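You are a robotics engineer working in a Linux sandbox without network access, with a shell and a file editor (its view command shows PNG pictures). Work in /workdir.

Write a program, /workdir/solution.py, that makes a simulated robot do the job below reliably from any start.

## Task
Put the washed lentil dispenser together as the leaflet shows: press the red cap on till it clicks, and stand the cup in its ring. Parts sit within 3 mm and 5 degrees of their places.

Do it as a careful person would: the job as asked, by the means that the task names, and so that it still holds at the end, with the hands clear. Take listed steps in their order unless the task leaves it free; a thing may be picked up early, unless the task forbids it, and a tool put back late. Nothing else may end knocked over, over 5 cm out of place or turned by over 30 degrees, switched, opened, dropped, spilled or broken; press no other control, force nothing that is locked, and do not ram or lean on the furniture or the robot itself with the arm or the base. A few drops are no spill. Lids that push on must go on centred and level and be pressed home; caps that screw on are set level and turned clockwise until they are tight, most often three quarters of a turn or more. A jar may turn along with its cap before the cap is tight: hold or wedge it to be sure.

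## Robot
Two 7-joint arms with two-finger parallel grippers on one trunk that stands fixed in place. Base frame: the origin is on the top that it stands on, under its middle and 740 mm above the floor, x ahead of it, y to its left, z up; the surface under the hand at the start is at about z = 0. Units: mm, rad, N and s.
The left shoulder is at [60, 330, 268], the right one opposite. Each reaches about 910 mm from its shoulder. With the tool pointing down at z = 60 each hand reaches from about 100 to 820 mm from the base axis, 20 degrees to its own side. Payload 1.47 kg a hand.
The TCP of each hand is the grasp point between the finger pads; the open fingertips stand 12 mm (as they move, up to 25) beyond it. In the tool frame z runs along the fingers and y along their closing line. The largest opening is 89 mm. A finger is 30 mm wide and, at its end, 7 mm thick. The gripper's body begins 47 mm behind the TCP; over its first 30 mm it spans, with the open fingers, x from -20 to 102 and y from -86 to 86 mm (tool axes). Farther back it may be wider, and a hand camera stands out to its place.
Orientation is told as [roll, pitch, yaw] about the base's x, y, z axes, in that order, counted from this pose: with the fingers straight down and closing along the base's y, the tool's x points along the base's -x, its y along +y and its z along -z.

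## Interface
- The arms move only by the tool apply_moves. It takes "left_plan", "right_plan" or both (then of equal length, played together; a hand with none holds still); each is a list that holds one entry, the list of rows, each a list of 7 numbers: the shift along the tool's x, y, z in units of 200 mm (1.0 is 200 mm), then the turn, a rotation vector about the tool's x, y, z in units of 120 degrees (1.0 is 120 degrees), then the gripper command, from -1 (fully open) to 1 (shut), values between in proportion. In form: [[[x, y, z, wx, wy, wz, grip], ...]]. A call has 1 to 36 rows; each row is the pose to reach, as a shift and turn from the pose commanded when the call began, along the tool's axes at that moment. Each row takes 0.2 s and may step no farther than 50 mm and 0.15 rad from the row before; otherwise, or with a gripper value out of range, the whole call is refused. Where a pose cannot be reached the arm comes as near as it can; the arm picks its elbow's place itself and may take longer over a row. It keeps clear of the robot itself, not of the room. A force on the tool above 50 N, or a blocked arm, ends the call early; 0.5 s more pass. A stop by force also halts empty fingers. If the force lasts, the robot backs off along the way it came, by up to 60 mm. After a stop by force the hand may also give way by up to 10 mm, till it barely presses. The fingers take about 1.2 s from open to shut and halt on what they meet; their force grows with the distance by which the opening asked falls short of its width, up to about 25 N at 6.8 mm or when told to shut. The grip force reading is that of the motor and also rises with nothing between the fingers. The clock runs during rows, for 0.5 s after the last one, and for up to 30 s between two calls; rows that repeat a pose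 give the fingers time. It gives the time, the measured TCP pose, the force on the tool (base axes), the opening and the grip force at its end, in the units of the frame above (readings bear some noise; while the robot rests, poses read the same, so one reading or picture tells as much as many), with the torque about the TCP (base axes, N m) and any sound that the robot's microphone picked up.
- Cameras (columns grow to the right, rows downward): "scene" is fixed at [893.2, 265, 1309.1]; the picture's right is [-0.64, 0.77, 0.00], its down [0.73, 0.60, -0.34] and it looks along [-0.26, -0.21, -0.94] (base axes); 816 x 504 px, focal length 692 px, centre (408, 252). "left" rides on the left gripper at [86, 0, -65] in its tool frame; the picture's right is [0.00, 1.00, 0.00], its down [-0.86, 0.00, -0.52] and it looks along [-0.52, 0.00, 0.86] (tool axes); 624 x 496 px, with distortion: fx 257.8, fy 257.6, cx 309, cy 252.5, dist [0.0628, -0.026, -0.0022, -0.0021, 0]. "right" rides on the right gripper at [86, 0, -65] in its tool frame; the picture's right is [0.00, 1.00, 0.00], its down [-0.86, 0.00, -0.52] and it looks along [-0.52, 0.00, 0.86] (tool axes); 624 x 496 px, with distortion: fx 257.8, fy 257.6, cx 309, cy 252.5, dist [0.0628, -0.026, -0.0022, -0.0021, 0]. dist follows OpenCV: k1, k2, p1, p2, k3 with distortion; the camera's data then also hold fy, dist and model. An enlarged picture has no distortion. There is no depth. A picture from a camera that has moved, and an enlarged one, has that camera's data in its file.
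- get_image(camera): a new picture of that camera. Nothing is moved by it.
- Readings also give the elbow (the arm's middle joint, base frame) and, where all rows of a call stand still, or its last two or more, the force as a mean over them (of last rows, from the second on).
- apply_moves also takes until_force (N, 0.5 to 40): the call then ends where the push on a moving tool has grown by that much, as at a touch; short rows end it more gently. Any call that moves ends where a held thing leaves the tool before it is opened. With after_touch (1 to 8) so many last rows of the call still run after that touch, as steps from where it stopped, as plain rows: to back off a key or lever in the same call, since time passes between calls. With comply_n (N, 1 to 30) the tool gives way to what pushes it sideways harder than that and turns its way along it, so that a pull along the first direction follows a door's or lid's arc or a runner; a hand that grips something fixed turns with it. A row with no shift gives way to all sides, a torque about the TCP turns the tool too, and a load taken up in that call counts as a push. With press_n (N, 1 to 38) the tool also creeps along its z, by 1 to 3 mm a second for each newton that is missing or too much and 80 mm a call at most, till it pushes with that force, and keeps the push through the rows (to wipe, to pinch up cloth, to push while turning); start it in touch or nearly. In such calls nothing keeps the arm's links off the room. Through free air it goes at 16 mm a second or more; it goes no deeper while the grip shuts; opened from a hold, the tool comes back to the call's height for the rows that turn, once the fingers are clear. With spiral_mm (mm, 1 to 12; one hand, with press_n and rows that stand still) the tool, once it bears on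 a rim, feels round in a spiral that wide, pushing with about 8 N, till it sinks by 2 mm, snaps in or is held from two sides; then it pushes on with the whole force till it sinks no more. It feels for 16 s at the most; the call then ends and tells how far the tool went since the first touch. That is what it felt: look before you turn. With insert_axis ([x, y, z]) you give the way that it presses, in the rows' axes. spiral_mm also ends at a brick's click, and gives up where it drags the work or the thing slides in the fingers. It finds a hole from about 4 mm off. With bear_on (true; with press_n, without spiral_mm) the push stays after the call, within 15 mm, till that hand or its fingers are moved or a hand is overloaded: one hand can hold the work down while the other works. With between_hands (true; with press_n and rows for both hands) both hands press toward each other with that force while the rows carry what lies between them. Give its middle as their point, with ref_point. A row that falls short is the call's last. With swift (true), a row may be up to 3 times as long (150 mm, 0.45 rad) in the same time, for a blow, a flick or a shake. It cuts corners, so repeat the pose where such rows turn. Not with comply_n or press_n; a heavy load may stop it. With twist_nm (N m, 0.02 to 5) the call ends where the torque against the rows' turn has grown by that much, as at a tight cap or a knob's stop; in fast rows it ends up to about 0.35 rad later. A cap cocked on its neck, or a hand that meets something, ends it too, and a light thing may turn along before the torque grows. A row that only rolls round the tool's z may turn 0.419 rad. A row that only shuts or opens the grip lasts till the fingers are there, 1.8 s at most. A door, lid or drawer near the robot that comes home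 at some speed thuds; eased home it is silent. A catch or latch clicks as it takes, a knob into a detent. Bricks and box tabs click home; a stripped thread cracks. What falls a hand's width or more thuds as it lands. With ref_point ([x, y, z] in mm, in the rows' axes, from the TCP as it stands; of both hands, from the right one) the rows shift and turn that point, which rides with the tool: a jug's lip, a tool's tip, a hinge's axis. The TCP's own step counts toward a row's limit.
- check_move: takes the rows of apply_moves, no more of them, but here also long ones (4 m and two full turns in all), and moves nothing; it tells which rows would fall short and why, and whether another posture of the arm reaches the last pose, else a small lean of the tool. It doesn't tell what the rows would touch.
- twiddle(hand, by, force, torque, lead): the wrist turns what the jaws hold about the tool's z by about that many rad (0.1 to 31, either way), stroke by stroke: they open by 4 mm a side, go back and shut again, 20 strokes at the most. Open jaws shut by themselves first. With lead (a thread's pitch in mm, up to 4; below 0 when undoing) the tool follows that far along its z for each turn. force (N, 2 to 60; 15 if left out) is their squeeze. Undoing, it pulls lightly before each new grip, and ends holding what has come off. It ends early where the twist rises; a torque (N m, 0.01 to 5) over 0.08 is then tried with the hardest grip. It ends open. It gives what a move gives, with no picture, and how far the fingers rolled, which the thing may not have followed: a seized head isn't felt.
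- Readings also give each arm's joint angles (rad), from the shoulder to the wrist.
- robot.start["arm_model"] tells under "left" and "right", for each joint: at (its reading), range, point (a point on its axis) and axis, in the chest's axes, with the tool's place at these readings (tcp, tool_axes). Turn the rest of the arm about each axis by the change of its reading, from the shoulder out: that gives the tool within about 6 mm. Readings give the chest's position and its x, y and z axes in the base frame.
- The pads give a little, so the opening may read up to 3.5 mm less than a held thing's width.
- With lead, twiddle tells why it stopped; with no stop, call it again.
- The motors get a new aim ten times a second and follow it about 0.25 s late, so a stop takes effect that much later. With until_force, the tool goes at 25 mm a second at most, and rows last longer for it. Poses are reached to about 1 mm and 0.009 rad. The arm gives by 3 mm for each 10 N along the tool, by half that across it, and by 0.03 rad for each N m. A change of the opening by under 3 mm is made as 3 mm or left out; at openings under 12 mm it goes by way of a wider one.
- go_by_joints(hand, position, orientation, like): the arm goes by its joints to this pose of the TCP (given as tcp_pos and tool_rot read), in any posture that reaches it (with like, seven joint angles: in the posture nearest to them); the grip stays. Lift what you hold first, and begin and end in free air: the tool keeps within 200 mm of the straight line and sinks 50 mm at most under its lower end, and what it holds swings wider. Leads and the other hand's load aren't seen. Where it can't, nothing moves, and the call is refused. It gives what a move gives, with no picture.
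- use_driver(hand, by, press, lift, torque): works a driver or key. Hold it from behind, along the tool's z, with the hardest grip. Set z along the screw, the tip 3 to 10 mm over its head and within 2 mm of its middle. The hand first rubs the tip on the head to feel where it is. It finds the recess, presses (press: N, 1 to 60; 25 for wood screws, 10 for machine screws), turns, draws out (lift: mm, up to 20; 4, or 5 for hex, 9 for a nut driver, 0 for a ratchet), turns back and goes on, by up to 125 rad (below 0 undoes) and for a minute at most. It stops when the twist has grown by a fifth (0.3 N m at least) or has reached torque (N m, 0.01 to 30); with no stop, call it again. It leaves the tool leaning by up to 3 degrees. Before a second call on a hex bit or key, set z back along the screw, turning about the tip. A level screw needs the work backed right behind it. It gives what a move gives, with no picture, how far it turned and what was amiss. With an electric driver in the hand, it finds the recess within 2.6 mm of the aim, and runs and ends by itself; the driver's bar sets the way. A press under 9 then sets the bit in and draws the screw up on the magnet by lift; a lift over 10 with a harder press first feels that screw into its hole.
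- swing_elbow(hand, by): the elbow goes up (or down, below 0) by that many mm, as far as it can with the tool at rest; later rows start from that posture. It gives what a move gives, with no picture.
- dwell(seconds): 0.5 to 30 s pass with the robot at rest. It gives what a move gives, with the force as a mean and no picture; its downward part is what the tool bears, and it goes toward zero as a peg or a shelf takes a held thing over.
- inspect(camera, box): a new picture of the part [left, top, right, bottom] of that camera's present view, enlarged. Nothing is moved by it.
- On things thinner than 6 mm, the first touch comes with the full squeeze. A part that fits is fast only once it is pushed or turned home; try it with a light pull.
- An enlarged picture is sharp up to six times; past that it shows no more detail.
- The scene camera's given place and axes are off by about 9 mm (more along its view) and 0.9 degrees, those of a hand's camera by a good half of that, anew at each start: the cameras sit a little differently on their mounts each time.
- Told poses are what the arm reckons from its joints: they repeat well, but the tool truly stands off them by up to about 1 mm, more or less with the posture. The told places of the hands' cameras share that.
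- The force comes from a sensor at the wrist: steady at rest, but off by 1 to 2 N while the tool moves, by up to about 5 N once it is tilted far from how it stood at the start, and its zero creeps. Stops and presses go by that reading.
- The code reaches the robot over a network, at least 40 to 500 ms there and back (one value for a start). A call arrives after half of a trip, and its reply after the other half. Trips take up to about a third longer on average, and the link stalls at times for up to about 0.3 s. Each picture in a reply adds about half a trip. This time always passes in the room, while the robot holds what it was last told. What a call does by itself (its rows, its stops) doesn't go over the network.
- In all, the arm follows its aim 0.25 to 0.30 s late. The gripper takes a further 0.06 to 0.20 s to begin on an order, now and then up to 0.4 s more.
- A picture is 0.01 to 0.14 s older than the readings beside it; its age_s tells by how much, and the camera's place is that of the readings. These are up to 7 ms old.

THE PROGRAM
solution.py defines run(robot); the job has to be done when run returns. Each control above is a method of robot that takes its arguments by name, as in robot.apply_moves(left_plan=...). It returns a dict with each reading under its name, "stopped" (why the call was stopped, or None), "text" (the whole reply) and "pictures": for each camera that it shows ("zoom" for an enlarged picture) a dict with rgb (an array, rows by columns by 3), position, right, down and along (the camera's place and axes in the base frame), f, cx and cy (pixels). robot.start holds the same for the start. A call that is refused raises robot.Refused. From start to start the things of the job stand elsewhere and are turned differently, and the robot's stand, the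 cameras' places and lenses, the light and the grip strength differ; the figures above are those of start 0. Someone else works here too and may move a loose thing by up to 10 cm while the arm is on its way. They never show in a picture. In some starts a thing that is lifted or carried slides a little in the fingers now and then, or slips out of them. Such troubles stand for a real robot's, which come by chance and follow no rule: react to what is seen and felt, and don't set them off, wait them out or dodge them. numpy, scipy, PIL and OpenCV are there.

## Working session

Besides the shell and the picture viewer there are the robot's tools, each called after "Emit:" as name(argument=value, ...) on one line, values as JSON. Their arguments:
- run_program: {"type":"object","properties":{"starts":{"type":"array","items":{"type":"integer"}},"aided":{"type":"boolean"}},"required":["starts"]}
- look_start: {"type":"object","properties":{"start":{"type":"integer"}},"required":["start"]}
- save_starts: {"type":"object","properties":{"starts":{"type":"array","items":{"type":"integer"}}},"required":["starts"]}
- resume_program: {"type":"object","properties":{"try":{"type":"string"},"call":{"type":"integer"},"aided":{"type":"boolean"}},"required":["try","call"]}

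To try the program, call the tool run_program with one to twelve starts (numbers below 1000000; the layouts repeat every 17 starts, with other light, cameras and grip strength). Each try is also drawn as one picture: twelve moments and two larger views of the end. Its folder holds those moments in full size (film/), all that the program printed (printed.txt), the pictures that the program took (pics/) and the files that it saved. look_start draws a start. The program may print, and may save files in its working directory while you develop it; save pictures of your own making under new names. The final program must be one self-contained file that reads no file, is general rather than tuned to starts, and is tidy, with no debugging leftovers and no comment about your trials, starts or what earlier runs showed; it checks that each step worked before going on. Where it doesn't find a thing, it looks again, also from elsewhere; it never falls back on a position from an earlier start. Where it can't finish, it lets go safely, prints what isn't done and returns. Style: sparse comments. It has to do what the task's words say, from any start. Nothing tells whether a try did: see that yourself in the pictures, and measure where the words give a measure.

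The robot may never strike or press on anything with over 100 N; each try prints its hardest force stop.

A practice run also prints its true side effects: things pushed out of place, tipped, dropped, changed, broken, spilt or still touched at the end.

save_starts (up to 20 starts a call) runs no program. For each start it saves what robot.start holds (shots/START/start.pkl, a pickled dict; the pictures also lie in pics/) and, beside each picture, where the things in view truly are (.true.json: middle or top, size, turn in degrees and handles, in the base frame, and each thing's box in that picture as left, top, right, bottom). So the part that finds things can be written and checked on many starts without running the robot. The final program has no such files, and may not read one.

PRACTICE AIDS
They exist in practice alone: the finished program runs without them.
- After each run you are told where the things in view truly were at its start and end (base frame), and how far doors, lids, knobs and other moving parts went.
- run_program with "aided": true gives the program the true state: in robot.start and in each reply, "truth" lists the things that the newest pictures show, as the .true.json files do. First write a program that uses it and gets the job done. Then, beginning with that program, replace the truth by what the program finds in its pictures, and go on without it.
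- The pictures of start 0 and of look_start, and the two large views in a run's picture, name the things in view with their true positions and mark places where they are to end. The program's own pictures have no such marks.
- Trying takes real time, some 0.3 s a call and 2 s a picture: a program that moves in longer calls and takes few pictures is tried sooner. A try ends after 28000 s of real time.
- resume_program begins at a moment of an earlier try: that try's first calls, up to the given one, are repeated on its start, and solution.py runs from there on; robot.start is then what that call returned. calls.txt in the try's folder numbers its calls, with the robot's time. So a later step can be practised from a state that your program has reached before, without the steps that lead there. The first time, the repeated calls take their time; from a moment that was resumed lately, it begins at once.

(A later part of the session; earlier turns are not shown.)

```bash
cd /workdir; cat dev/c_view.py dev/c_vision.py dev/d_kin.py
```

```text
# ---------------------------------------------------------------- pictures

def camera_pose(picture):
    axes = np.array([picture["right"], picture["down"], picture["along"]], float).T
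    return pose(picture["position"], rot(rotvec(axes)))


class View:
    """A pinhole picture and the place of its camera."""

    def __init__(self, picture, correction, hand=None):
        self.told = camera_pose(picture)
        self.T = self.told @ correction
        self.f, self.middle = picture["f"], np.array([picture["cx"], picture["cy"]])
        self.rgb = np.asarray(picture["rgb"], np.float32)[..., :3] / 255
        self.smooth = cv2.GaussianBlur(np.sqrt(self.rgb), (0, 0), 0.8)
        self.size = np.array(self.rgb.shape[1::-1])
        self.hand = hand

    @property
    def eye(self):
        return self.T[:3, 3]

    def project(self, points):
        local = (points - self.eye) @ self.T[:3, :3]
        return self.f * local[..., :2] / np.maximum(local[..., 2:], 1) + self.middle

    def scale(self, points):
        """Pixels per mm."""
        return self.f / np.maximum((points - self.eye) @ self.T[:3, 2], 1)

    def on_level(self, pixels, z):
        rays = np.insert((pixels - self.middle) / self.f, 2, 1, axis=-1) @ self.T[:3, :3].T
        return self.eye + rays * (z - self.eye[2]) / np.minimum(rays[..., 2:], -1e-3)

    def shows(self, points):
        pixels = self.project(points)
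        inside = ((pixels > 2) & (pixels < self.size - 3)).all(-1)
        if self.hand is None:
            return inside
        to_balls = self.hand[:, :3] - self.eye
        edge = np.sqrt(np.maximum(norm(to_balls) ** 2 - (self.hand[:, 3] + 1.2) ** 2, 0))
        behind = (unit(points - self.eye) @ to_balls.T > edge) & (norm(points - self.eye)[..., None] > edge)
        return inside & ~behind.any(-1)

    def edges(self, points, along, reach):
        """The three clearest edges across each point: offsets in mm, weights, and the way an offset is measured."""
        pixels, scale = self.project(points), self.scale(points)
        tangent = self.project(points + 0.1 * along) - pixels
        usable = norm(tangent) > 0.02 * scale
        tangent = unit(tangent)
        normal = tangent[:, ::-1] * (1, -1)
        stride = max(0.6, np.median(scale) * reach / 40)
        count = int(reach * np.median(scale) / stride) + 3
        steps = stride * np.arange(-count, count + 1)
        profile = 0
        for slide in np.linspace(-1, 1, 5) * np.clip(np.median(scale), 1.5, 5):
            spots = np.float32(pixels[:, None] + normal[:, None] * steps[:, None] + tangent[:, None] * slide)
            profile = profile + cv2.remap(self.smooth, spots, None, cv2.INTER_LINEAR, borderMode=cv2.BORDER_REPLICATE)
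        slope = norm(profile[:, 2:] - profile[:, :-2]) / 10
        before, here, after = slope[:, :-2], slope[:, 1:-1], slope[:, 2:]
        peaks = np.where((here > before) & (here >= after), here, 0)
        offsets = steps[2:-2] + 0.5 * stride * (before - after) / np.minimum(before - 2 * here + after, -1e-9)
        peaks = np.clip(peaks - 1.5 * np.percentile(slope, 30, axis=1, keepdims=True) - 0.001, 0, None)
        weights = peaks / (peaks + 0.006) * usable[:, None]
        best = np.argsort(-weights / (1 + (steps[2:-2] / steps[-1]) ** 2), axis=1)[:, :3]
        lean = (normal * (pixels - self.middle)).sum(1) / self.f
        return (np.take_along_axis(offsets, best, 1) / scale[:, None], np.take_along_axis(weights, best, 1),
                np.c_[normal, -lean] @ self.T[:3, :3].T)

    def edge_maps(self, point, radius, step):
        """Edge strength round a point for each of eight directions, spread by the search step."""
        scale = self.scale(point)
        shrink = min(1.0, 3 / (step * scale))
        middle, half = self.project(point), 1.2 * radius * scale
        low = np.clip(middle - half, 0, self.size - 12).astype(int)
        high = np.clip(middle + half, low + 12, self.size).astype(int)
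        crop = self.smooth[low[1]:high[1], low[0]:high[0]]
        crop = cv2.resize(crop, None, fx=shrink, fy=shrink, interpolation=cv2.INTER_AREA)
        gx, gy = (cv2.Sobel(crop, -1, k, 1 - k) / 8 for k in (1, 0))
        xx, yy, xy = (cv2.blur((a * b).sum(-1), (3, 3)) for a, b in ((gx, gx), (gy, gy), (gx, gy)))
        strength, direction = np.sqrt(np.hypot(xx - yy, 2 * xy)), np.arctan2(2 * xy, xx - yy) / 2
        strength = strength / (strength + 0.012)
        maps = []
        for k in range(8):
            fitting = np.float32(strength * np.cos(direction - k * np.pi / 8) ** 16)
            fitting = np.clip(fitting - 0.7 * cv2.GaussianBlur(fitting, (0, 0), 5), 0, None)
            maps.append(cv2.GaussianBlur(cv2.dilate(fitting, np.ones((3, 3))), (0, 0), 0.4 * step * scale * shrink))
        return np.array(maps), low, shrink

    def paint(self, colour):
        """How much each pixel looks like the colour; the table's wood sets the shade and the colour cast."""
        logs = np.log(cv2.GaussianBlur(self.rgb, (0, 0), 1.2) + 0.02)
        tones = np.stack([logs[..., 0] - logs[..., 1], logs[..., 2] - logs[..., 1], logs[..., 1]])
        wood = (np.abs(tones[0] - tones[1] - 0.65) < 0.3) & (tones[2] > np.median(tones[2]) - 0.3)
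        cast = np.median(tones[:, wood if wood.mean() > 0.05 else ~wood], axis=1) - (0.22, -0.44, 0)
        red, blue, light = tones - np.clip(cast, (-0.08, -0.08, -3), 0.08)[:, None, None]
        plain = ramp(np.abs(red), 0.3, 0.2) * ramp(np.abs(blue + 0.08), 0.27, 0.17)
        if colour == "clear":
            teal = np.float32(-0.85 * red - 0.52 * blue - 0.04)
            ground = np.where((light > -0.8) & (np.abs(teal) < 0.12), teal, 0)
            coarse = cv2.resize(ground, None, fx=0.125, fy=0.125, interpolation=cv2.INTER_AREA)
            teal = teal - cv2.resize(median_filter(coarse, 21), tuple(self.size))
            return ramp(teal, 0.015, 0.05) * ramp(teal, 0.22, 0.15) * ramp(light, -0.8, -0.5)
        if colour == "white":
            ground = cv2.morphologyEx(np.float32(light), cv2.MORPH_OPEN, np.ones((15, 15)))
            return plain * np.maximum(ramp(light, 0.05, 0.3), ramp(light - ground, 0.15, 0.4) * ramp(light, -0.4, -0.1))
        return {
            "green": ramp(red, -0.12, -0.25) * ramp(blue, 0.15, 0.05),
            "blue": ramp(blue, 0.1, 0.25) * ramp(red, 0, -0.1),
            "orange": ramp(red, 0.35, 0.48) * ramp(blue + 0.5 * red, -0.05, -0.2),
            "red": ramp(red, 0.45, 0.65) * ramp(blue + 0.5 * red, -0.05, 0.1),
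            "black": plain * ramp(light, -0.6, -0.95),
            "grey": ramp(red - blue, 0.25, 0.15) * ramp(red, -0.25, -0.15) * ramp(light, -0.8, -0.5),
        }[colour]


def ramp(value, low, high):
    return np.clip((value - low) / (high - low), 0, 1)


def lookup(image, pixels):
    columns, rows = np.moveaxis(np.clip(pixels + 0.5, 0, np.array(image.shape[::-1]) - 1).astype(int), -1, 0)
    return image[rows, columns]


# ---------------------------------------------------------------- finding things

Match = namedtuple("Match", "T quality seen information")


def edge_rows(name, T, views, covers, reach):
    """Edges near the model's visible ones, and how a small move of the model shifts it across them."""
    rows, shape = [], SHAPES[name]
    for view in views:
        points, along, visible = shape.outline(apply(inv(T), view.eye))
        points, along = apply(T, points), along @ T[:3, :3].T
        visible &= view.shows(points)
        for other, place in covers.items():
            if other != name:
                visible &= ~SHAPES[other].hides(apply(inv(place), points), apply(inv(place), view.eye), 0.3)
        if visible.sum() > 5:
            points = points[visible]
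            offsets, weights, across = view.edges(points, along[visible], reach)
            rows.append((offsets, weights, np.c_[across, np.cross(points - T[:3, 3], across)], 1 / view.scale(points)))
    return [np.concatenate(column) for column in zip(*rows)]


def fit(name, guess, views, covers, mm=3.0, degrees=4.0, axes=np.eye(3)):
    """The pose near the guess at which the model's edges lie best on those in the views."""
    spread = np.r_[np.ones(3) * mm, np.radians(np.ones(3) * degrees)]
    frame = np.kron(np.eye(2), axes)
    prior = frame @ np.diag(spread ** -2) @ frame.T
    wide = np.clip(1.5 * spread[:3].max() + spread[3:].max() * SHAPES[name].radius, 2.5, 25)
    T = guess
    for reach, starts in ((wide, 30), (max(2.5, wide / 3), 12), (2.0, 1)):
        rows = edge_rows(name, T, views, covers, reach)
        if not rows:
            return Match(guess, 0.0, 0, prior)
        offsets, weights, J, pixel = rows
        home, trust = difference(T, guess), np.minimum(1, 0.5 / pixel)
        steps = (RNG.normal(size=(starts, 6)) * spread * 0.7 * reach / wide) @ frame.T
        steps[0] = 0
        for width in np.geomspace(reach / 4, max(0.3, reach / 12), 8):
            misses = offsets - (steps @ J.T)[..., None]
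            likely = weights * np.exp(-0.5 * (misses / np.maximum(width, 0.7 * pixel)[:, None]) ** 2)
            shares = likely / (likely.sum(-1, keepdims=True) + 0.15) * weights * trust[:, None]
            information = (J.T * shares.sum(-1)[:, None]) @ J
            pull = (shares * misses).sum(-1) @ J + (home - steps) @ prior
            steps = steps + np.linalg.solve(information + prior, pull[..., None])[..., 0]
        support = likely.max(-1) @ trust
        best = np.argmax(0.3 * support - 0.5 * (((steps - home) @ prior) * (steps - home)).sum(1))
        T = nudged(T, steps[best])
    return Match(T, support[best] / trust.sum(), len(J) / len(SHAPES[name].samples), information[best])


def sweep(name, poses, spot, span, views, count=5):
    """The best few of these poses, each tried at all places round the spot."""
    shape = SHAPES[name]
    step = np.clip(shape.radius / 20, 1.2, 7)
    grid = np.arange(-span, span + step / 2, step)
    shifts = np.array([(x, y, 0) for x, y in product(grid, grid) if np.hypot(x, y) <= span])
    poses = at(*spot[:2]) @ poses
    middle = apply(poses, shape.centre).mean(0)
    scores = np.zeros((len(poses), len(shifts)), np.float32)
    for view in views:
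        maps, corner, shrink = view.edge_maps(middle, shape.radius + span, step)
        points, along, visible = shape.outline(apply(inv(poses), view.eye), len(shape.samples) // 130 + 1)
        points, along = apply(poses, points), along @ np.swapaxes(poses[:, :3, :3], 1, 2)
        pixels = view.project(points)
        tangent = view.project(points + 0.1 * along) - pixels
        bins = np.round(np.arctan2(tangent[..., 0], -tangent[..., 1]) * 8 / np.pi).astype(int) % 8
        moves = np.round((view.project(middle + shifts) - view.project(middle)) * shrink).astype(int)
        rim = np.abs(moves).max() + 1
        maps = np.pad(maps, ((0, 0), (2 * rim, 2 * rim), (2 * rim, 2 * rim)))
        _, height, width = maps.shape
        cells = np.clip((pixels - corner + 0.5) * shrink + 2 * rim, rim, (width - rim, height - rim)).astype(int)
        index = (bins * height + cells[..., 1]) * width + cells[..., 0]
        for k in range(len(poses)):
            scores[k] += maps.ravel()[index[k, visible[k], None] + moves @ (1, width)].mean(0)
    found = []
    for k in np.argsort(-scores.max(1))[:60]:
        T = pose(shifts[scores[k].argmax()]) @ poses[k]
        if len(found) < count and not any(near(T, other, 3 * step, 14) for other in found):
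            found.append(T)
    return found


def resting_poses(name, upset=False):
    """Poses round the origin in which the thing can lie, level or tipped on a board's edge."""
    shape, kind = SHAPES[name], KINDS[name]
    attitudes = kind.upset if upset else kind.usual
    yaw_step = np.clip(350 / shape.radius, 2, 12)
    poses = []
    for attitude in attitudes:
        yaws = np.arange(0, 360 if upset else kind.yaws, yaw_step)
        for tip in [np.eye(4)] + [turn(rot(Z * k * np.pi / 2) @ X, kind.tip) for k in range(4 if kind.tip else 0)]:
            T = tip @ attitude @ pose(-shape.centre)
            T = at(z=5 * (name in SEATS) - apply(T, shape.corners)[:, 2].min()) @ T
            poses += [turn(Z, yaw) @ T for yaw in yaws]
    return np.array(poses)


def colour_spots(name, views, places, count=4):
    """Free places on the table where the wide views show a patch of the thing's colour and size."""
    kind = KINDS[name]
    spots = np.stack(np.meshgrid(np.arange(60, 780, 4.0), np.arange(-760, 700, 4.0), [kind.height]), -1)[:, :, 0]
    total, seen = np.zeros((2, *spots.shape[:2]), np.float32)
    others = {other: place for other, place in places.items() if other in KINDS and other != name
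              and "board" not in other and "board" not in name}
    for view in views:
        shown = view.shows(spots)
        for other, place in others.items():
            outline = cv2.convexHull(np.int32(view.project(apply(place, SHAPES[other].corners)).clip(-5000, 5000)))
            shown &= lookup(cv2.fillConvexPoly(np.zeros(view.size[::-1]), outline, 1), view.project(spots)) == 0
        total += lookup(view.paint(kind.colour), view.project(spots)) * shown
        seen += shown
    patch = total / np.maximum(seen, 1)
    size = kind.patch / 8
    patch = cv2.GaussianBlur(patch, (0, 0), 0.6 * size) - 0.9 * cv2.GaussianBlur(patch, (0, 0), 1.6 * size)
    found = []
    while len(found) < count and patch.max() > 0.02:
        found.append(spots.reshape(-1, 3)[patch.argmax()])
        patch[norm(spots - found[-1]) < 0.8 * kind.patch + 15] = 0
    return found


def best_match(name, spot, views, covers, upset=False):
    """The best pose of the thing round the spot, whichever way it is turned."""
    loose = name in SEATS
    slack = (max(4, SHAPES[name].radius / 15), 6) if loose else ((8, 8, 3), (0.3, 0.3, 2))
    found = sweep(name, resting_poses(name, upset), spot, KINDS[name].span, views)
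    return max((fit(name, T, views, covers, *slack) for T in found), key=lambda match: match.quality)


def mount_correction(views, matches):
    """The camera's offset from its told place, such that all views put the thing in one place on the table."""
    posture_noise = np.diag([0.1] * 3 + [2e-6] * 3)
    roots = [np.linalg.cholesky(inv(inv(m.information + 1e-3 * np.eye(6)) + posture_noise)).T for m in matches]
    seen = [inv(view.T) @ match.T for view, match in zip(views, matches)]

    def misses(x):
        correction, T = nudged(LEVEL, x[:6]), nudged(matches[0].T, x[6:])
        rows = [root @ difference(view.told @ correction @ S, T) for view, S, root in zip(views, seen, roots)]
        return np.concatenate(rows + [x[:6] / (4, 4, 8, 0.01, 0.01, 0.01), T[2, [0, 1, 3]] / (0.003, 0.003, 1.5)])

    x = least_squares(misses, np.zeros(12), x_scale=[1, 1, 1, 0.003, 0.003, 0.003] * 2).x
    return nudged(LEVEL, x[:6]), nudged(matches[0].T, x[6:])


# ---------------------------------------------------------------- kinematics and free space

OPEN = 88.8


def fingertip(gap):
    """How far the fingertips stand beyond the TCP."""
    return np.sqrt(55 ** 2 - (gap / 2 - 8.9) ** 2) - 30


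def mirrored(balls):
    return np.array(balls + [(x, -y, z, r) for x, y, z, r in balls], float)


def finger_balls(gap):
    """The fingers as balls (x, y, z, radius) in the tool frame."""
    tip, half = fingertip(gap), gap / 2
    balls = [(x, half + 3.5, tip - back, 3.5) for x in np.linspace(-11.5, 11.5, 5) for back in (3.5, 10.5)]
    balls += [(x, half + 6.5, tip - back, 6.5) for x in (-8.5, 0, 8.5) for back in (21, 32)]
    return mirrored(balls + [(0, half + 15, tip - 46, 16)])


def hand_balls(gap):
    sides = [(0, gap / 2 + 25, fingertip(gap) - 63, 19), (0, 33, -69, 24), (0, 26, -97, 33), (0, 17, -128, 41),
             (0, 42, -162, 24)]
    middle = [(0, 0, -69, 24), (0, 0, -162, 45), (-40, 0, -102, 29), (86, 0, -65, 27), (62, 0, -103, 22),
              (0, 0, -205, 50), (0, 0, -255, 52)]
    return np.r_[finger_balls(gap), mirrored(sides), middle]


def load_balls(name, T):
    samples = SHAPES[name].samples
    samples = samples[samples[:, 6] == 0]
    points = np.r_[samples[::len(samples) // 40, :3], SHAPES[name].corners[::len(SHAPES[name].corners) // 20 + 1]]
    return carried(T, np.c_[points, np.zeros(len(points))])


def carried(T, balls):
    points = apply(T, balls[..., :3])
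    return np.concatenate([points, np.broadcast_to(balls[..., 3:], points.shape[:-1] + (1,))], axis=-1)


def ball_room(A, b):
    """Least distance between each set of balls in A and the balls b."""
    squares = (A[..., :3] ** 2).sum(-1)[..., None] + (b[:, :3] ** 2).sum(-1) - 2 * A[..., :3] @ b[:, :3].T
    return (np.sqrt(np.abs(squares)) - A[..., 3:] - b[:, 3]).min((-1, -2))


class Chain:
    """An arm's kinematics, for many postures at a time."""

    def __init__(self, model, chest):
        self.zero = np.array(model["at"], float)
        self.low, self.high = np.array(model["range"], float).T
        self.points = apply(chest, model["point"])
        self.axes = unit(model["axis"]) @ chest[:3, :3].T
        self.tool = chest @ pose(model["tcp"], rot(rotvec(np.array(model["tool_axes"]).T)))
        self.twists = np.zeros((7, 4, 4))
        self.twists[:, :3, :3] = np.cross(np.eye(3), self.axes[:, None])
        self.twists[:, :3, 3] = np.cross(self.points, self.axes)
        self.shoulder = self.points[1]

    def forward(self, q):
        """The tool's pose, and each joint's point and axis."""
        T, points, axes = np.eye(4), [], []
        for k, K in enumerate(self.twists):
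            d = (q[..., k] - self.zero[k])[..., None, None]
            T = T @ (np.eye(4) + np.sin(d) * K + (1 - np.cos(d)) * (K @ K))
            points.append(apply(T, self.points[k]))
            axes.append(T[..., :3, :3] @ self.axes[k])
        return T @ self.tool, np.stack(points, -2), np.stack(axes, -2)

    def follow(self, q, goal, rounds=2, damping=1.0):
        """Postures that reach the goals with the least joint motion, and what is left of the way."""
        for k in range(rounds + 1):
            T, points, axes = self.forward(q)
            R = goal[..., :3, :3] @ np.swapaxes(T[..., :3, :3], -1, -2)
            left = np.concatenate([goal[..., :3, 3] - T[..., :3, 3],
                                   200 * rotvec(R.reshape(-1, 3, 3)).reshape(R.shape[:-1])], -1)
            if k == rounds:
                return q, norm(left)
            J = np.concatenate([np.cross(axes, T[..., None, :3, 3] - points), 200 * axes], -1)
            step = (J @ np.linalg.solve(np.swapaxes(J, -1, -2) @ J + damping * np.eye(6), left[..., None]))[..., 0]
            q = q + step / np.maximum(1, 2 * np.abs(step).max(-1, keepdims=True))

    def postures(self, goals, swivels=(0, -0.5, 0.5, -1.1, 1.1)):
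        """For each goal, one posture for each way of holding the elbow."""
        way = goals[:, :3, 3] - 200 * goals[:, :3, 2] - self.shoulder
        up = np.sign(self.axes[0, 2])
        q = np.zeros((len(goals), len(swivels), 7)) + (0, 0.3, 0, 1.6, 0, 1.2, 0)
        q[..., 0] = up * np.arctan2(way[:, 1], way[:, 0])[:, None] - 0.7 * np.array(swivels)
        q[..., 2] = swivels
        R = np.swapaxes(self.forward(q)[0][..., :3, :3], -1, -2) @ goals[:, None, :3, :3]
        roll = np.arctan2(R[..., 1, 0] - R[..., 0, 1], R[..., 0, 0] + R[..., 1, 1])
        q[..., 6] = roll * np.sign(self.axes[6] @ self.tool[:3, 2])
        q = self.follow(q, goals[:, None], 10, 200.0)[0]
        return (q + np.pi) % (2 * np.pi) - np.pi

    def margin(self, q):
        return np.minimum(q - self.low, self.high - q).min(-1)

    def link_balls(self, q):
        _, p, a = self.forward(q)
        shoulder, top, elbow, wrist = (p[..., k, :] for k in (1, 2, 3, 5))
        forearm = a[..., 4, :] * np.sign(((wrist - elbow) * a[..., 4, :]).sum(-1, keepdims=True))
        points = [shoulder + (top - shoulder) * share for share in (0.5, 0.8)] + [elbow]
        points += [wrist - forearm * back for back in (280, 210, 140, 70, 0)]
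        radii = np.broadcast_to([[70], [70], [85], [65], [58], [58], [64], [74]], q.shape[:-1] + (8, 1))
        return np.concatenate([np.stack(points, -2), radii], -1)

    def shoulder_balls(self, q):
        """The upper arm's bulge beside the shoulder joint."""
        _, p, a = self.forward(q)
        upper, aside = unit(p[..., 2, :] - self.shoulder), 68 * a[..., 1, :]
        points = np.stack([self.shoulder + aside + upper * length for length in (0, 50, 100)], -2)
        return np.insert(points, 3, 58, axis=-1)

    def strain(self, q):
        """A cost for postures near joint limits, stretched out or with the elbow far to a side."""
        margin = self.margin(q)
        cost = 2 * np.clip(0.5 - margin, 0, None) + 2 * np.clip(0.9 - q[..., 3], 0, None)
        cost += np.clip(0.4 - np.abs(q[..., 5]), 0, None) + 0.2 * np.abs(q[..., 2])
        return np.where(margin > 0.12, cost, np.inf)
```

```bash
cd /workdir; cat dev/e_arm.py dev/f_plan.py dev/g_eyes.py
```

```text
class World:
    """Where things are believed to be."""

    def __init__(self):
        self.places = {"room": np.eye(4), "unseen": np.eye(4)}
        self.fitted = []

    def room(self, balls, skip=(), enough=50.0):
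        """Least distance between each set of balls and the things, as far as it is less than enough."""
        flat = balls.reshape(-1, 4)
        room = np.minimum(flat[:, 2] - flat[:, 3], enough)
        for name, T in self.places.items():
            if name not in skip:
                shape, local = SHAPES[name], apply(inv(T), flat[:, :3])
                close = norm(local - local.clip(shape.low, shape.high)) - flat[:, 3] < room
                room[close] = np.minimum(room[close], shape.distance(local[close]) - flat[close, 3])
        return room.reshape(balls.shape[:-1]).min(-1)

    def covers(self, T):
        """The things that may hide something at this place."""
        return {name: place for name, place in self.places.items()
                if name in ("stand", *SEATS) and norm((place - T)[:2, 3]) < 100 + SHAPES[name].radius}


# ---------------------------------------------------------------- arms

TRAVEL_ROOM = 18.0
JOINT_WEIGHTS = np.array([1.0, 1.0, 0.7, 0.7, 0.5, 0.5, 0.25])


def downward(azimuth, pitch=0.0, side=0.0):
    """The hand from above, its camera toward the azimuth and its fingers swung that way by the pitch."""
    return turn(Z, azimuth) @ turn(Y, -pitch) @ turn(X, 180 + side)


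class Link:
    """Passes calls to the robot and keeps its latest readings."""

    def __init__(self, robot):
        self.robot, self.reading, self.last = robot, dict(robot.start), None

    def call(self, control, **arguments):
        try:
            reply = getattr(self.robot, control)(**arguments)
        except self.robot.Refused as refusal:
            raise Setback(f"{control} was refused: {refusal}")
        self.reading.update(reply)
        self.last = control
        return reply


class Arm:
    def __init__(self, link, world, side):
        start = link.reading
        self.link, self.world, self.side, self.other = link, world, side, None
        chest = pose(start["chest position"], rot(rotvec(np.array(start["chest axes"]).T)))
        self.chain = Chain(start["arm_model"][side], chest)
        self.lens = {key: value for key, value in start["pictures"][side].items() if key != "rgb"}
        self.size = np.array(start["pictures"][side]["rgb"].shape[1::-1])
        self.mount = inv(self.T) @ camera_pose(self.lens)
        self.correction = np.eye(4)
        self.opening = OPEN
        self.held, self.hold, self.pinch = None, None, None
        self.way_out, self.rest = [], np.zeros(3)
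        self.outward = np.sign(self.chain.shoulder[1])
        homes = self.chain.postures((pose(self.chain.shoulder + (290, 10 * self.outward, 130)) @ downward(0))[None])[0]
        self.home = homes[self.strain(homes).argmin()]
        self.parked = self.balls(self.home)

    def read(self, name):
        return np.array(self.link.reading[f"{self.side}_{name}"], float)

    @property
    def T(self):
        return pose(self.read("tcp_pos"), Rotation.from_euler("xyz", self.read("tool_rot")).as_matrix()) @ DOWN

    @property
    def q(self):
        return self.read("joint angles")

    @property
    def gap(self):
        return float(self.read("finger_gap"))

    @property
    def force(self):
        return self.read("wrist_force")

    def hand(self):
        balls = hand_balls(self.gap)
        return balls if self.held is None else np.r_[balls, load_balls(self.held, self.hold)]

    def balls(self, q=None):
        q = self.q if q is None else q
        base = [(*self.chain.shoulder[:2], z, 80) for z in (70, 170, 270)]
        return np.r_[carried(self.chain.forward(q)[0], self.hand()), self.chain.link_balls(q), base]

    def room(self, q):
        """Least distance of the arm, hand and load from everything else, for each posture."""
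        hand = carried(self.chain.forward(q)[0], self.hand())
        whole = np.concatenate([hand, self.chain.link_balls(q)], -2)
        return np.min([self.world.room(whole), ball_room(whole, self.other.balls()),
                       ball_room(hand, self.balls()[-3:])], axis=0)

    def strain(self, q):
        """A cost for awkward postures and for those in which the shoulder brushes the leaflet."""
        others = set(SHAPES) - {"leaflet" if "leaflet" in self.world.places else "unseen"}
        return self.chain.strain(q) + 0.08 * (8 - self.world.room(self.chain.shoulder_balls(q), others, 8))

    def route(self, goal):
        """Postures that lead to the goal through free space, found on a lazily checked roadmap."""
        ends = np.array([self.q, goal])
        tools, slack = self.chain.forward(ends)[0], np.minimum(self.room(ends) - 2, TRAVEL_ROOM)
        raised = [self.chain.follow(ends, at(z=rise) @ tools, 6, 200.0)[0] for rise in (50, 110, 190)]
        known = np.concatenate([ends, *raised])
        spread = RNG.dirichlet(np.full(8, 0.3), 150) @ known + RNG.normal(0, 0.3, (150, 7)) - 0.2 * np.eye(7)[1]
        nodes = np.r_[known[2:], spread]
        nodes = np.r_[ends, nodes[(self.chain.margin(nodes) > 0.1) & (self.room(nodes) > TRAVEL_ROOM + 5)]]
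        lengths = norm((nodes[:, None] - nodes) * JOINT_WEIGHTS) + 0.2
        checked = set()
        while len(checked) < 500:
            before = dijkstra(lengths, indices=1, return_predecessors=True)[1]
            if before[0] < 0:
                break
            path = [0]
            while path[-1] != 1:
                path.append(before[path[-1]])
            for a, b in zip(path, path[1:]):
                if (a, b) not in checked:
                    checked |= {(a, b), (b, a)}
                    qs = np.linspace(nodes[a], nodes[b], 2 + int(lengths[a, b] / 0.03))
                    needed = (slack + 60 * norm((qs[:, None] - ends) * JOINT_WEIGHTS)).min(1)
                    if (self.room(qs) < np.minimum(needed, TRAVEL_ROOM)).any():
                        lengths[a, b] = lengths[b, a] = 0
                        break
            else:
                return nodes[path]
        raise Setback(f"no free way for the {self.side} arm")

    def travel(self, goal):
        route = self.route(goal)
        for a, b in zip(route, route[1:]):
            legs = int(np.ceil((np.abs(b - a) / (0.7, 0.7, 0.9, 0.9, 1.2, 1.2, 2.8)).max()))
            for q in np.linspace(a, b, legs + 1)[1:]:
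                T = self.chain.forward(q)[0] @ DOWN
                angles = Rotation.from_matrix(T[:3, :3]).as_euler("xyz")
                try:
                    stopped = self.link.call("go_by_joints", hand=self.side, position=T[:3, 3].tolist(),
                                             orientation=angles.tolist(), like=q.tolist())["stopped"]
                except Setback:
                    stopped = self.play(self.chain.forward(np.linspace(self.q, q, 37)[1:])[0])
                if stopped:
                    raise Setback(f"the {self.side} arm was stopped: {stopped}")

    def visit(self, tools):
        """Goes to the first of these tool poses that is easy to reach."""
        tools = np.array(tools)
        q, miss = self.chain.follow(self.chain.postures(tools), tools[:, None])
        room = self.room(q)
        cost = 0.3 * np.arange(len(tools))[:, None] + 0.3 * norm((q - self.q) * JOINT_WEIGHTS) + self.strain(q)
        cost = np.where((miss < 1) & (room > TRAVEL_ROOM), cost + 20 / room.clip(1, 60), np.inf).ravel()
        if cost.min() == np.inf:
            raise Setback(f"the {self.side} arm cannot get there")
        self.travel(q.reshape(-1, 7)[cost.argmin()])

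    def park(self):
        if np.abs(self.q - self.home).max() > 0.2:
            self.travel(self.home)

    def azimuth(self, point):
        return heading(point - self.chain.shoulder)

    def aimed(self, orientation, point, distance):
        """The tool pose of that orientation from which the camera sees the point clear of the fingers."""
        return pose(point) @ orientation @ pose(-apply(self.mount, distance * unit((0, -0.2, 1))))

    def look(self, points):
        """An enlarged picture that holds these points."""
        if self.link.last not in ("dwell", "inspect"):
            self.link.call("dwell", seconds=0.5)
        local = apply(inv(self.T @ self.mount @ self.correction), points)
        flat = np.clip(local[:, :2] / np.maximum(local[:, 2:], 1), -1.3, 1.3)
        squares = (flat ** 2).sum(1, keepdims=True)
        k1, k2 = self.lens.get("dist", (0, 0))[:2]
        pixels = self.lens["f"] * flat * (1 + k1 * squares + k2 * squares ** 2) + (self.lens["cx"], self.lens["cy"])
        low, high = np.clip(pixels.min(0), 0, self.size), np.clip(pixels.max(0), 0, self.size)
        half = np.clip(((high - low) / self.size).max(), 1 / 7, 0.95) * self.size / 2
        middle = np.clip((low + high) / 2, half, self.size - half)
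        reply = self.link.call("inspect", camera=self.side, box=[*map(float, middle - half), *map(float, middle + half)])
        balls = hand_balls(self.gap)
        return View(reply["pictures"]["zoom"], self.correction, carried(self.T, balls[balls[:, 2] > -60]))

    def assess(self, paths, hands, skip):
        """A cost and the postures for each path of straight tool moves; the cost is infinite where it can't be done."""
        costs, postures = np.full(len(paths), np.inf), np.zeros((*paths.shape[:2], 7))
        live = np.flatnonzero((paths[:, :, 2, 2] < -0.25).all(1)
                              & (norm(apply(paths, -150 * Z) - self.chain.shoulder) < 790).all(1))
        if not len(live):
            return costs, postures
        dense = np.concatenate(np.linspace(paths[live, :-1], paths[live, 1:], 6), axis=1)
        room = self.world.room(carried(dense, hands[live, None]), [*skip, "unseen"], 10).min(1)
        live, room = live[room > 0.6], room[room > 0.6]
        if not len(live):
            return costs, postures
        q, track, cost = self.chain.postures(paths[live, 0]), [], 0
        for k in range(paths.shape[1]):
            q, miss = self.chain.follow(q, paths[live, k, None], 4)
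            links = self.chain.link_balls(q)
            free = np.minimum(self.world.room(links, ["unseen"]), ball_room(links, self.other.parked))
            swing = np.abs(q - track[-1]).max(-1) if track else 0 * miss
            possible = (miss < 0.3) & (free > 10) & (swing < 0.9)
            cost = np.maximum(cost, np.where(possible, self.strain(q) + 10 / free.clip(1, 50), np.inf))
            track.append(q)
        costs[live] = cost.min(1) + 1.5 / room.clip(1, 10) + 1.5 * (1 + paths[live, 0, 2, 2])
        postures[live] = np.stack(track, 2)[np.arange(len(live)), cost.argmin(1)]
        return costs, postures

    def rows(self, poses):
        grip = 1 - 2 * self.opening / OPEN
        local = inv(self.T) @ np.array(poses)
        turns = rotvec(local[:, :3, :3]) / np.radians(120)
        return [np.c_[local[:, :3, 3] / 200, turns, np.full(len(local), grip)].tolist()]

    def play(self, poses, **options):
        return self.link.call("apply_moves", **{f"{self.side}_plan": self.rows(poses)}, **options)["stopped"]

    def nudge(self, shifts):
        """Rows that count from the pose last commanded, so that a push is kept."""
        self.play([pose(shift) @ self.T for shift in shifts])

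    def move(self, goal, step=30.0, **options):
        """A straight move; tells why it stopped, if it did."""
        while True:
            poses = between(self.T, goal, step)
            stopped = self.play(poses[:36], **options)
            if stopped or len(poses) <= 36:
                return stopped

    def glide(self, goal, step=30.0, **options):
        stopped = self.move(goal, step, **options)
        if stopped or not near(self.T, goal, 5, 2):
            raise Setback(f"the {self.side} hand fell short: {stopped}")

    def settle(self, goal):
        for _ in range(3):
            if not near(self.T, goal, 0.2, 0.15):
                self.glide(goal, 10)

    def grip(self, opening):
        if opening != self.opening:
            self.opening = opening
            self.play([self.T])

    def rise(self):
        """Goes straight up until there is room to travel."""
        for _ in range(4):
            goal = at(z=35) @ self.T
            if self.room(self.q[None])[0] > TRAVEL_ROOM or self.chain.follow(self.q, goal, 4)[1] > 1:
                return
            self.move(goal)


# ---------------------------------------------------------------- choosing grips and ways

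Way = namedtuple("Way", "cost arm grip tools postures part offsets")
LIFT = at(z=140)


def cheapest(ways):
    return min(ways, key=lambda way: way.cost, default=None)


def used(ways, arm):
    return list({id(way.grip): way.grip for way in ways if way.arm is arm}.values())


def followed(firsts, seconds):
    """Those of the first ways after which one of the second can follow in the same grip, at the cost of both."""
    costs = {(way.arm, id(way.grip)): way.cost for way in sorted(seconds, key=lambda way: -way.cost)}
    return [way._replace(cost=way.cost + costs[way.arm, id(way.grip)])
            for way in firsts if (way.arm, id(way.grip)) in costs]


def aloft(T):
    return at(z=max(0, 175 - T[2, 3])) @ T


def rate(arm, options, skip):
    """The possible ones among ways that have no postures yet."""
    if not options:
        return []
    widths = {(way.grip.opening, way.grip.width + 1) for way in options}
    hands = {pair: np.r_[hand_balls(pair[0]), finger_balls(pair[1])] for pair in widths}
    hands = np.array([hands[way.grip.opening, way.grip.width + 1] for way in options])
    costs, postures = arm.assess(np.array([way.tools for way in options]), hands, skip)
    return [way._replace(cost=way.cost + cost, postures=q)
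            for way, cost, q in zip(options, costs, postures) if cost < np.inf]


def ways_to_take(arm, name, places, grips):
    """Ways to come down on the part at each of these places and lift it; backward, they set it down."""
    options = []
    for T, grip, S in product(places, grips, SEATS[name].turns):
        G = T @ S @ grip.T
        if G[2, 2] < -0.25:
            tools = [aloft(G @ BACK_OFF), G @ BACK_OFF, G, LIFT @ G]
            options.append(Way(grip.cost, arm, grip, tools, None, T @ S, None))
    return rate(arm, options, [name])


def ways_to_fit(arm, name, seat, grips):
    """Ways to bring the part to its seat and draw the hand back."""
    options, loose = [], [other for other in SEATS if other not in arm.world.fitted and other != name]
    for k, offsets in enumerate(WAYS_IN[name]):
        stops = np.array([seat @ pose(offset) for offset in [*offsets, (0, 0, 0)]])
        swept = load_balls(name, np.concatenate(np.linspace(stops[:-1], stops[1:], 6)))
        if arm.world.room(swept, set(SHAPES) - {"leaflet", *loose}).min() > 4:
            for grip, S in product(grips, SEATS[name].turns):
                G = stops @ S @ grip.T
                if G[0, 2, 2] < -0.25:
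                    tools = [*G, G[-1] @ BACK_OFF, aloft(G[-1] @ BACK_OFF)]
                    options.append(Way(1.5 * k * (name == "tray"), arm, grip, tools, None, S, offsets))
    return rate(arm, options, [name])


def finger_on(face, orientation):
    """The tool pose of that orientation whose shut fingertips touch the middle of a face that looks along +x."""
    corners = np.array(list(product((-14, 14), (-6.5, 6.5), [fingertip(0) - 1])))
    depth = apply(orientation, corners)[:, 0]
    touching = corners[depth < depth.min() + 2].mean(0)
    return face @ at(apply(orientation, touching)[0] - depth.min() + 1, 0, 0) @ orientation @ pose(-touching)


def ways_to_push(arm, face):
    """Ways to set the shut fingers on a face."""
    options, shut = [], Grip(None, 0, 0, 0)
    for lean, side, roll in product((12, 25, 40, 55), range(-60, 61, 20), range(0, 360, 90)):
        orientation = turn(X, side) @ turn(Y, lean) @ downward(roll)
        tools = [finger_on(face @ at(*offset), orientation) for offset in ((30, 0, 55), (18, 0, 0), (0, 0, 0))]
        options.append(Way(0.3 * (roll == 180), arm, shut, tools, None, orientation, None))
    return rate(arm, options, ["axle", "cap"])


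def with_backing(way, backings):
    """The cheapest backing way that keeps clear of this way's arm, and the cost of the two."""
    def body(one, k):
        return np.r_[carried(one.tools[k], hand_balls(one.grip.opening)), one.arm.chain.link_balls(one.postures[k])]

    if not backings:
        return np.inf, None
    own = np.concatenate([body(way, k) for k in (1, 2)])
    room = ball_room(np.array([np.r_[body(backing, 0), body(backing, 2)] for backing in backings]), own)
    costs = np.where(room > 6, np.array([backing.cost for backing in backings]) + 25 / room.clip(1, 40), np.inf)
    return way.cost + costs.min(), backings[costs.argmin()]


def free_places(world, name, count=60):
    """Level places, on a board or on the bare table, where the part could be set down with room round it."""
    shape, places = SHAPES[name], []
    attitude = {"wheel": turn(X, 45), "axle": turn(Y, -13.5)}.get(name, LEVEL) @ pose(-shape.centre)
    attitude = at(z=-apply(attitude, shape.corners)[:, 2].min()) @ attitude
    foot = circle((0, 0, 4), Z, norm(apply(attitude, shape.corners)[:, :2]).max() + 8, 12)
    boards = [board for board in world.places if "board" in board]
    for _ in range(3000):
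        T = at(RNG.uniform(360, 610), RNG.uniform(-400, 400)) @ turn(Z, RNG.uniform(0, 360))
        rim = apply(T, foot)
        raised = sum((SHAPES[board].distance(apply(inv(world.places[board]), rim)) < 0 for board in boards), np.zeros(12))
        above = np.c_[np.r_[rim, T[None, :3, 3]] + 30 * Z, np.zeros(13)]
        if raised.min() == raised.max() and world.room(above, [name, "unseen", *boards]) > 22:
            places.append(at(z=9 * raised[0]) @ T @ attitude)
            if len(places) == count:
                break
    return places


# ---------------------------------------------------------------- looking

LIKELY, POSSIBLE = 0.3, 0.22
STAR = np.r_[np.eye(3), -np.eye(3)]


def around(name, T, margin=12.0):
    """Corners of a box round the thing."""
    shape = SHAPES[name]
    return apply(T, list(product(*zip(shape.low - margin, shape.high + margin))))


class Eyes:
    """Keeps the places of things up to date with the hands' cameras."""

    def __init__(self, world, arms):
        self.world, self.places, self.arms = world, world.places, arms
        self.lost = {}

    def arm_for(self, point):
        return min(self.arms, key=lambda arm: norm(point - arm.chain.shoulder) + 1000 * bool(arm.held))

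    def overview(self, arm, centre):
        """Two wide pictures of the table round a point, from two sides, and then six close ones."""
        arm.other.park()
        views = []
        for side in (-17, 17):
            arm.visit([arm.aimed(downward(azimuth, pitch, side * arm.outward), centre, distance)
                       for azimuth in (0, arm.azimuth(centre)) for distance in (520, 450) for pitch in (31, 38)])
            views.append(arm.look(centre + square(230, 350, 0)))
        return views + [arm.look(centre + (x, y, 0) + square(110, 120, 0)) for x in (-105, 105) for y in (-225, 0, 225)]

    def pick_out(self, name, overviews):
        """The best match among the spots of the thing's colour."""
        kind, best = KINDS[name], Match(None, POSSIBLE, 0, None)
        spots = colour_spots(name, [view for views in overviews for view in views[:2]], self.places)
        for upset, spot in product((False, True)[:1 + bool(kind.upset)], spots):
            views = [view for views in overviews for view in views if view.shows(spot[None])[0]]
            if views and best.quality < kind.sure:
                match = best_match(name, spot, views[-4:], self.world.covers(pose(spot)), upset)
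                best = max(best, match, key=lambda one: one.quality)
        return best

    def search(self, name):
        """Finds a thing anew: near its last place, then all over the table."""
        last = self.places.pop(name, self.lost.get(name, at(480)))[:3, 3]
        best = Match(None, POSSIBLE, 0, None)
        for x, y in (np.clip(last[:2], (420, -400), (560, 400)), (530, 290), (530, -290), (400, 0)):
            centre = np.array([x, y, 20.0])
            match = self.pick_out(name, [self.overview(self.arm_for(centre), centre)])
            best = max(best, match, key=lambda one: one.quality)
            if best.quality > KINDS[name].sure - 0.05:
                break
        if best.T is None:
            raise Setback(f"the {name} is nowhere to be seen")
        self.places[name] = best.T

    def survey(self):
        overviews = [self.overview(arm, np.array([530, 290 * arm.outward, 20.0])) for arm in self.arms]
        self.note("stand", max((self.pick_out("stand", [views]) for views in overviews), key=lambda one: one.quality))
        for arm, views in list(zip(self.arms, overviews))[::-1]:
            self.calibrate(arm)
            for view in views:
                view.T = view.told @ arm.correction
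        centre = np.array([190, 0, 130])
        arm.visit([arm.aimed(downward(azimuth, pitch), centre, distance)
                   for distance in (500, 450) for pitch in (-15, 0) for azimuth in (0, -30, 30, 60, -60)])
        self.note("leaflet", best_match("leaflet", centre, [arm.look(centre + 270 * STAR)], {}))
        self.note("basket", best_match("basket", np.array([305, -590, 80]), overviews[0][:2], {}))
        for name in ("sieve", "wheel", "cup", "cap", "tray", "axle", "lid", "housing", "hopper"):
            self.note(name, self.pick_out(name, overviews))
        for arm, views in zip(self.arms, overviews):
            self.note(f"{arm.side} board", self.pick_out(f"{arm.side} board", [views[:2]]))
        for name in {"wheel", "axle", "cap"} & set(self.places):
            T = self.places[name]
            self.places[name + " rest"] = pose(T[:3, 3]) @ turn(Z, heading(T[:3, 0]))

    def note(self, name, match):
        if match.quality > POSSIBLE:
            self.places[name] = match.T

    def calibrate(self, arm):
        """Measures how the hand's camera sits on its mount, from four views of the stand."""
        arm.other.park()
        stand, views = self.places["stand"], []
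        middle = apply(stand, SHAPES["stand"].centre)
        for swing, pitch, side in ((0, 40, 0), (100, 0, 0), (0, 5, 22), (-100, 0, 0)):
            arm.visit([arm.aimed(downward(arm.azimuth(middle) + swing + extra, pitch + lean, side), middle, distance)
                       for lean in (0, 15) for distance in (330, 380) for extra in (0, 15, -15, -0.3 * swing)])
            views.append(arm.look(around("stand", stand, 20)))
        for mm, degrees in ((11, 2), (3, 1), (1.5, 0.5)):
            matches = [fit("stand", stand, [view], {}, mm, degrees) for view in views]
            correction, stand = mount_correction(views, matches)
            for view in views:
                view.T = view.told @ correction
        if not all(match.quality > LIKELY and near(match.T, stand, 3, 1) for match in matches):
            self.search("stand")
            raise Setback("the views of the stand disagree")
        arm.correction, self.places["stand"] = correction, stand

    def see(self, arm, name, guess, mm, degrees, view=None, axes=np.eye(3)):
        """The pose of a thing that should be near the guess."""
        view = view or arm.look(around(name, guess))
        covers = self.world.covers(guess) | ({arm.held: arm.T @ arm.hold} if arm.held else {})
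        match = fit(name, guess, [view], covers, mm, degrees, axes)
        if match.quality < POSSIBLE:
            raise Missing(name)
        return match.T

    def see_held(self, arm, view=None, slack=1.0):
        """Measures how the part sits between the fingers."""
        mm, degrees = slack * np.array([[5, 2.5, 5], [3, 8, 3]])
        arm.hold = inv(arm.T) @ self.see(arm, arm.held, arm.T @ arm.hold, mm, degrees, view, arm.T[:3, :3])

    def see_stand(self, arm):
        """Measures the stand's place; the fitted parts go with it."""
        old = self.places["stand"]
        new = self.see(arm, "stand", old, (5, 5, 1.5), (0.1, 0.1, 3))
        for name in ("stand", *self.world.fitted):
            self.places[name] = new @ inv(old) @ self.places[name]

    def see_mate(self, arm, name, view):
        """Measures what the part goes on, and gives the seat."""
        mate = SEATS[name].mate
        tilt = 0.1 if mate == "stand" else 0.3
        self.places[mate] = self.see(arm, mate, self.places[mate], (1.5, 1.5, 0.4), (tilt, tilt, 1.5), view)
        return self.places[mate] @ SEATS[name].T

    def see_seat(self, arm):
        """Measures the held part and what it goes on in one picture, and gives the seat."""
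        mate = SEATS[arm.held].mate
        view = arm.look(np.r_[around(arm.held, arm.T @ arm.hold, 6), around(mate, self.places[mate], 6)])
        self.see_held(arm, view, 0.5)
        return self.see_mate(arm, arm.held, view)

    def face(self, arm, point, azimuth):
        """Takes the camera over a point, to see along the azimuth or against it."""
        arm.visit([arm.aimed(downward(azimuth + half + extra, pitch), point, 210)
                   for extra in (0, 30, -30, 90) for pitch in (20, 35) for half in (0, 180)])
```

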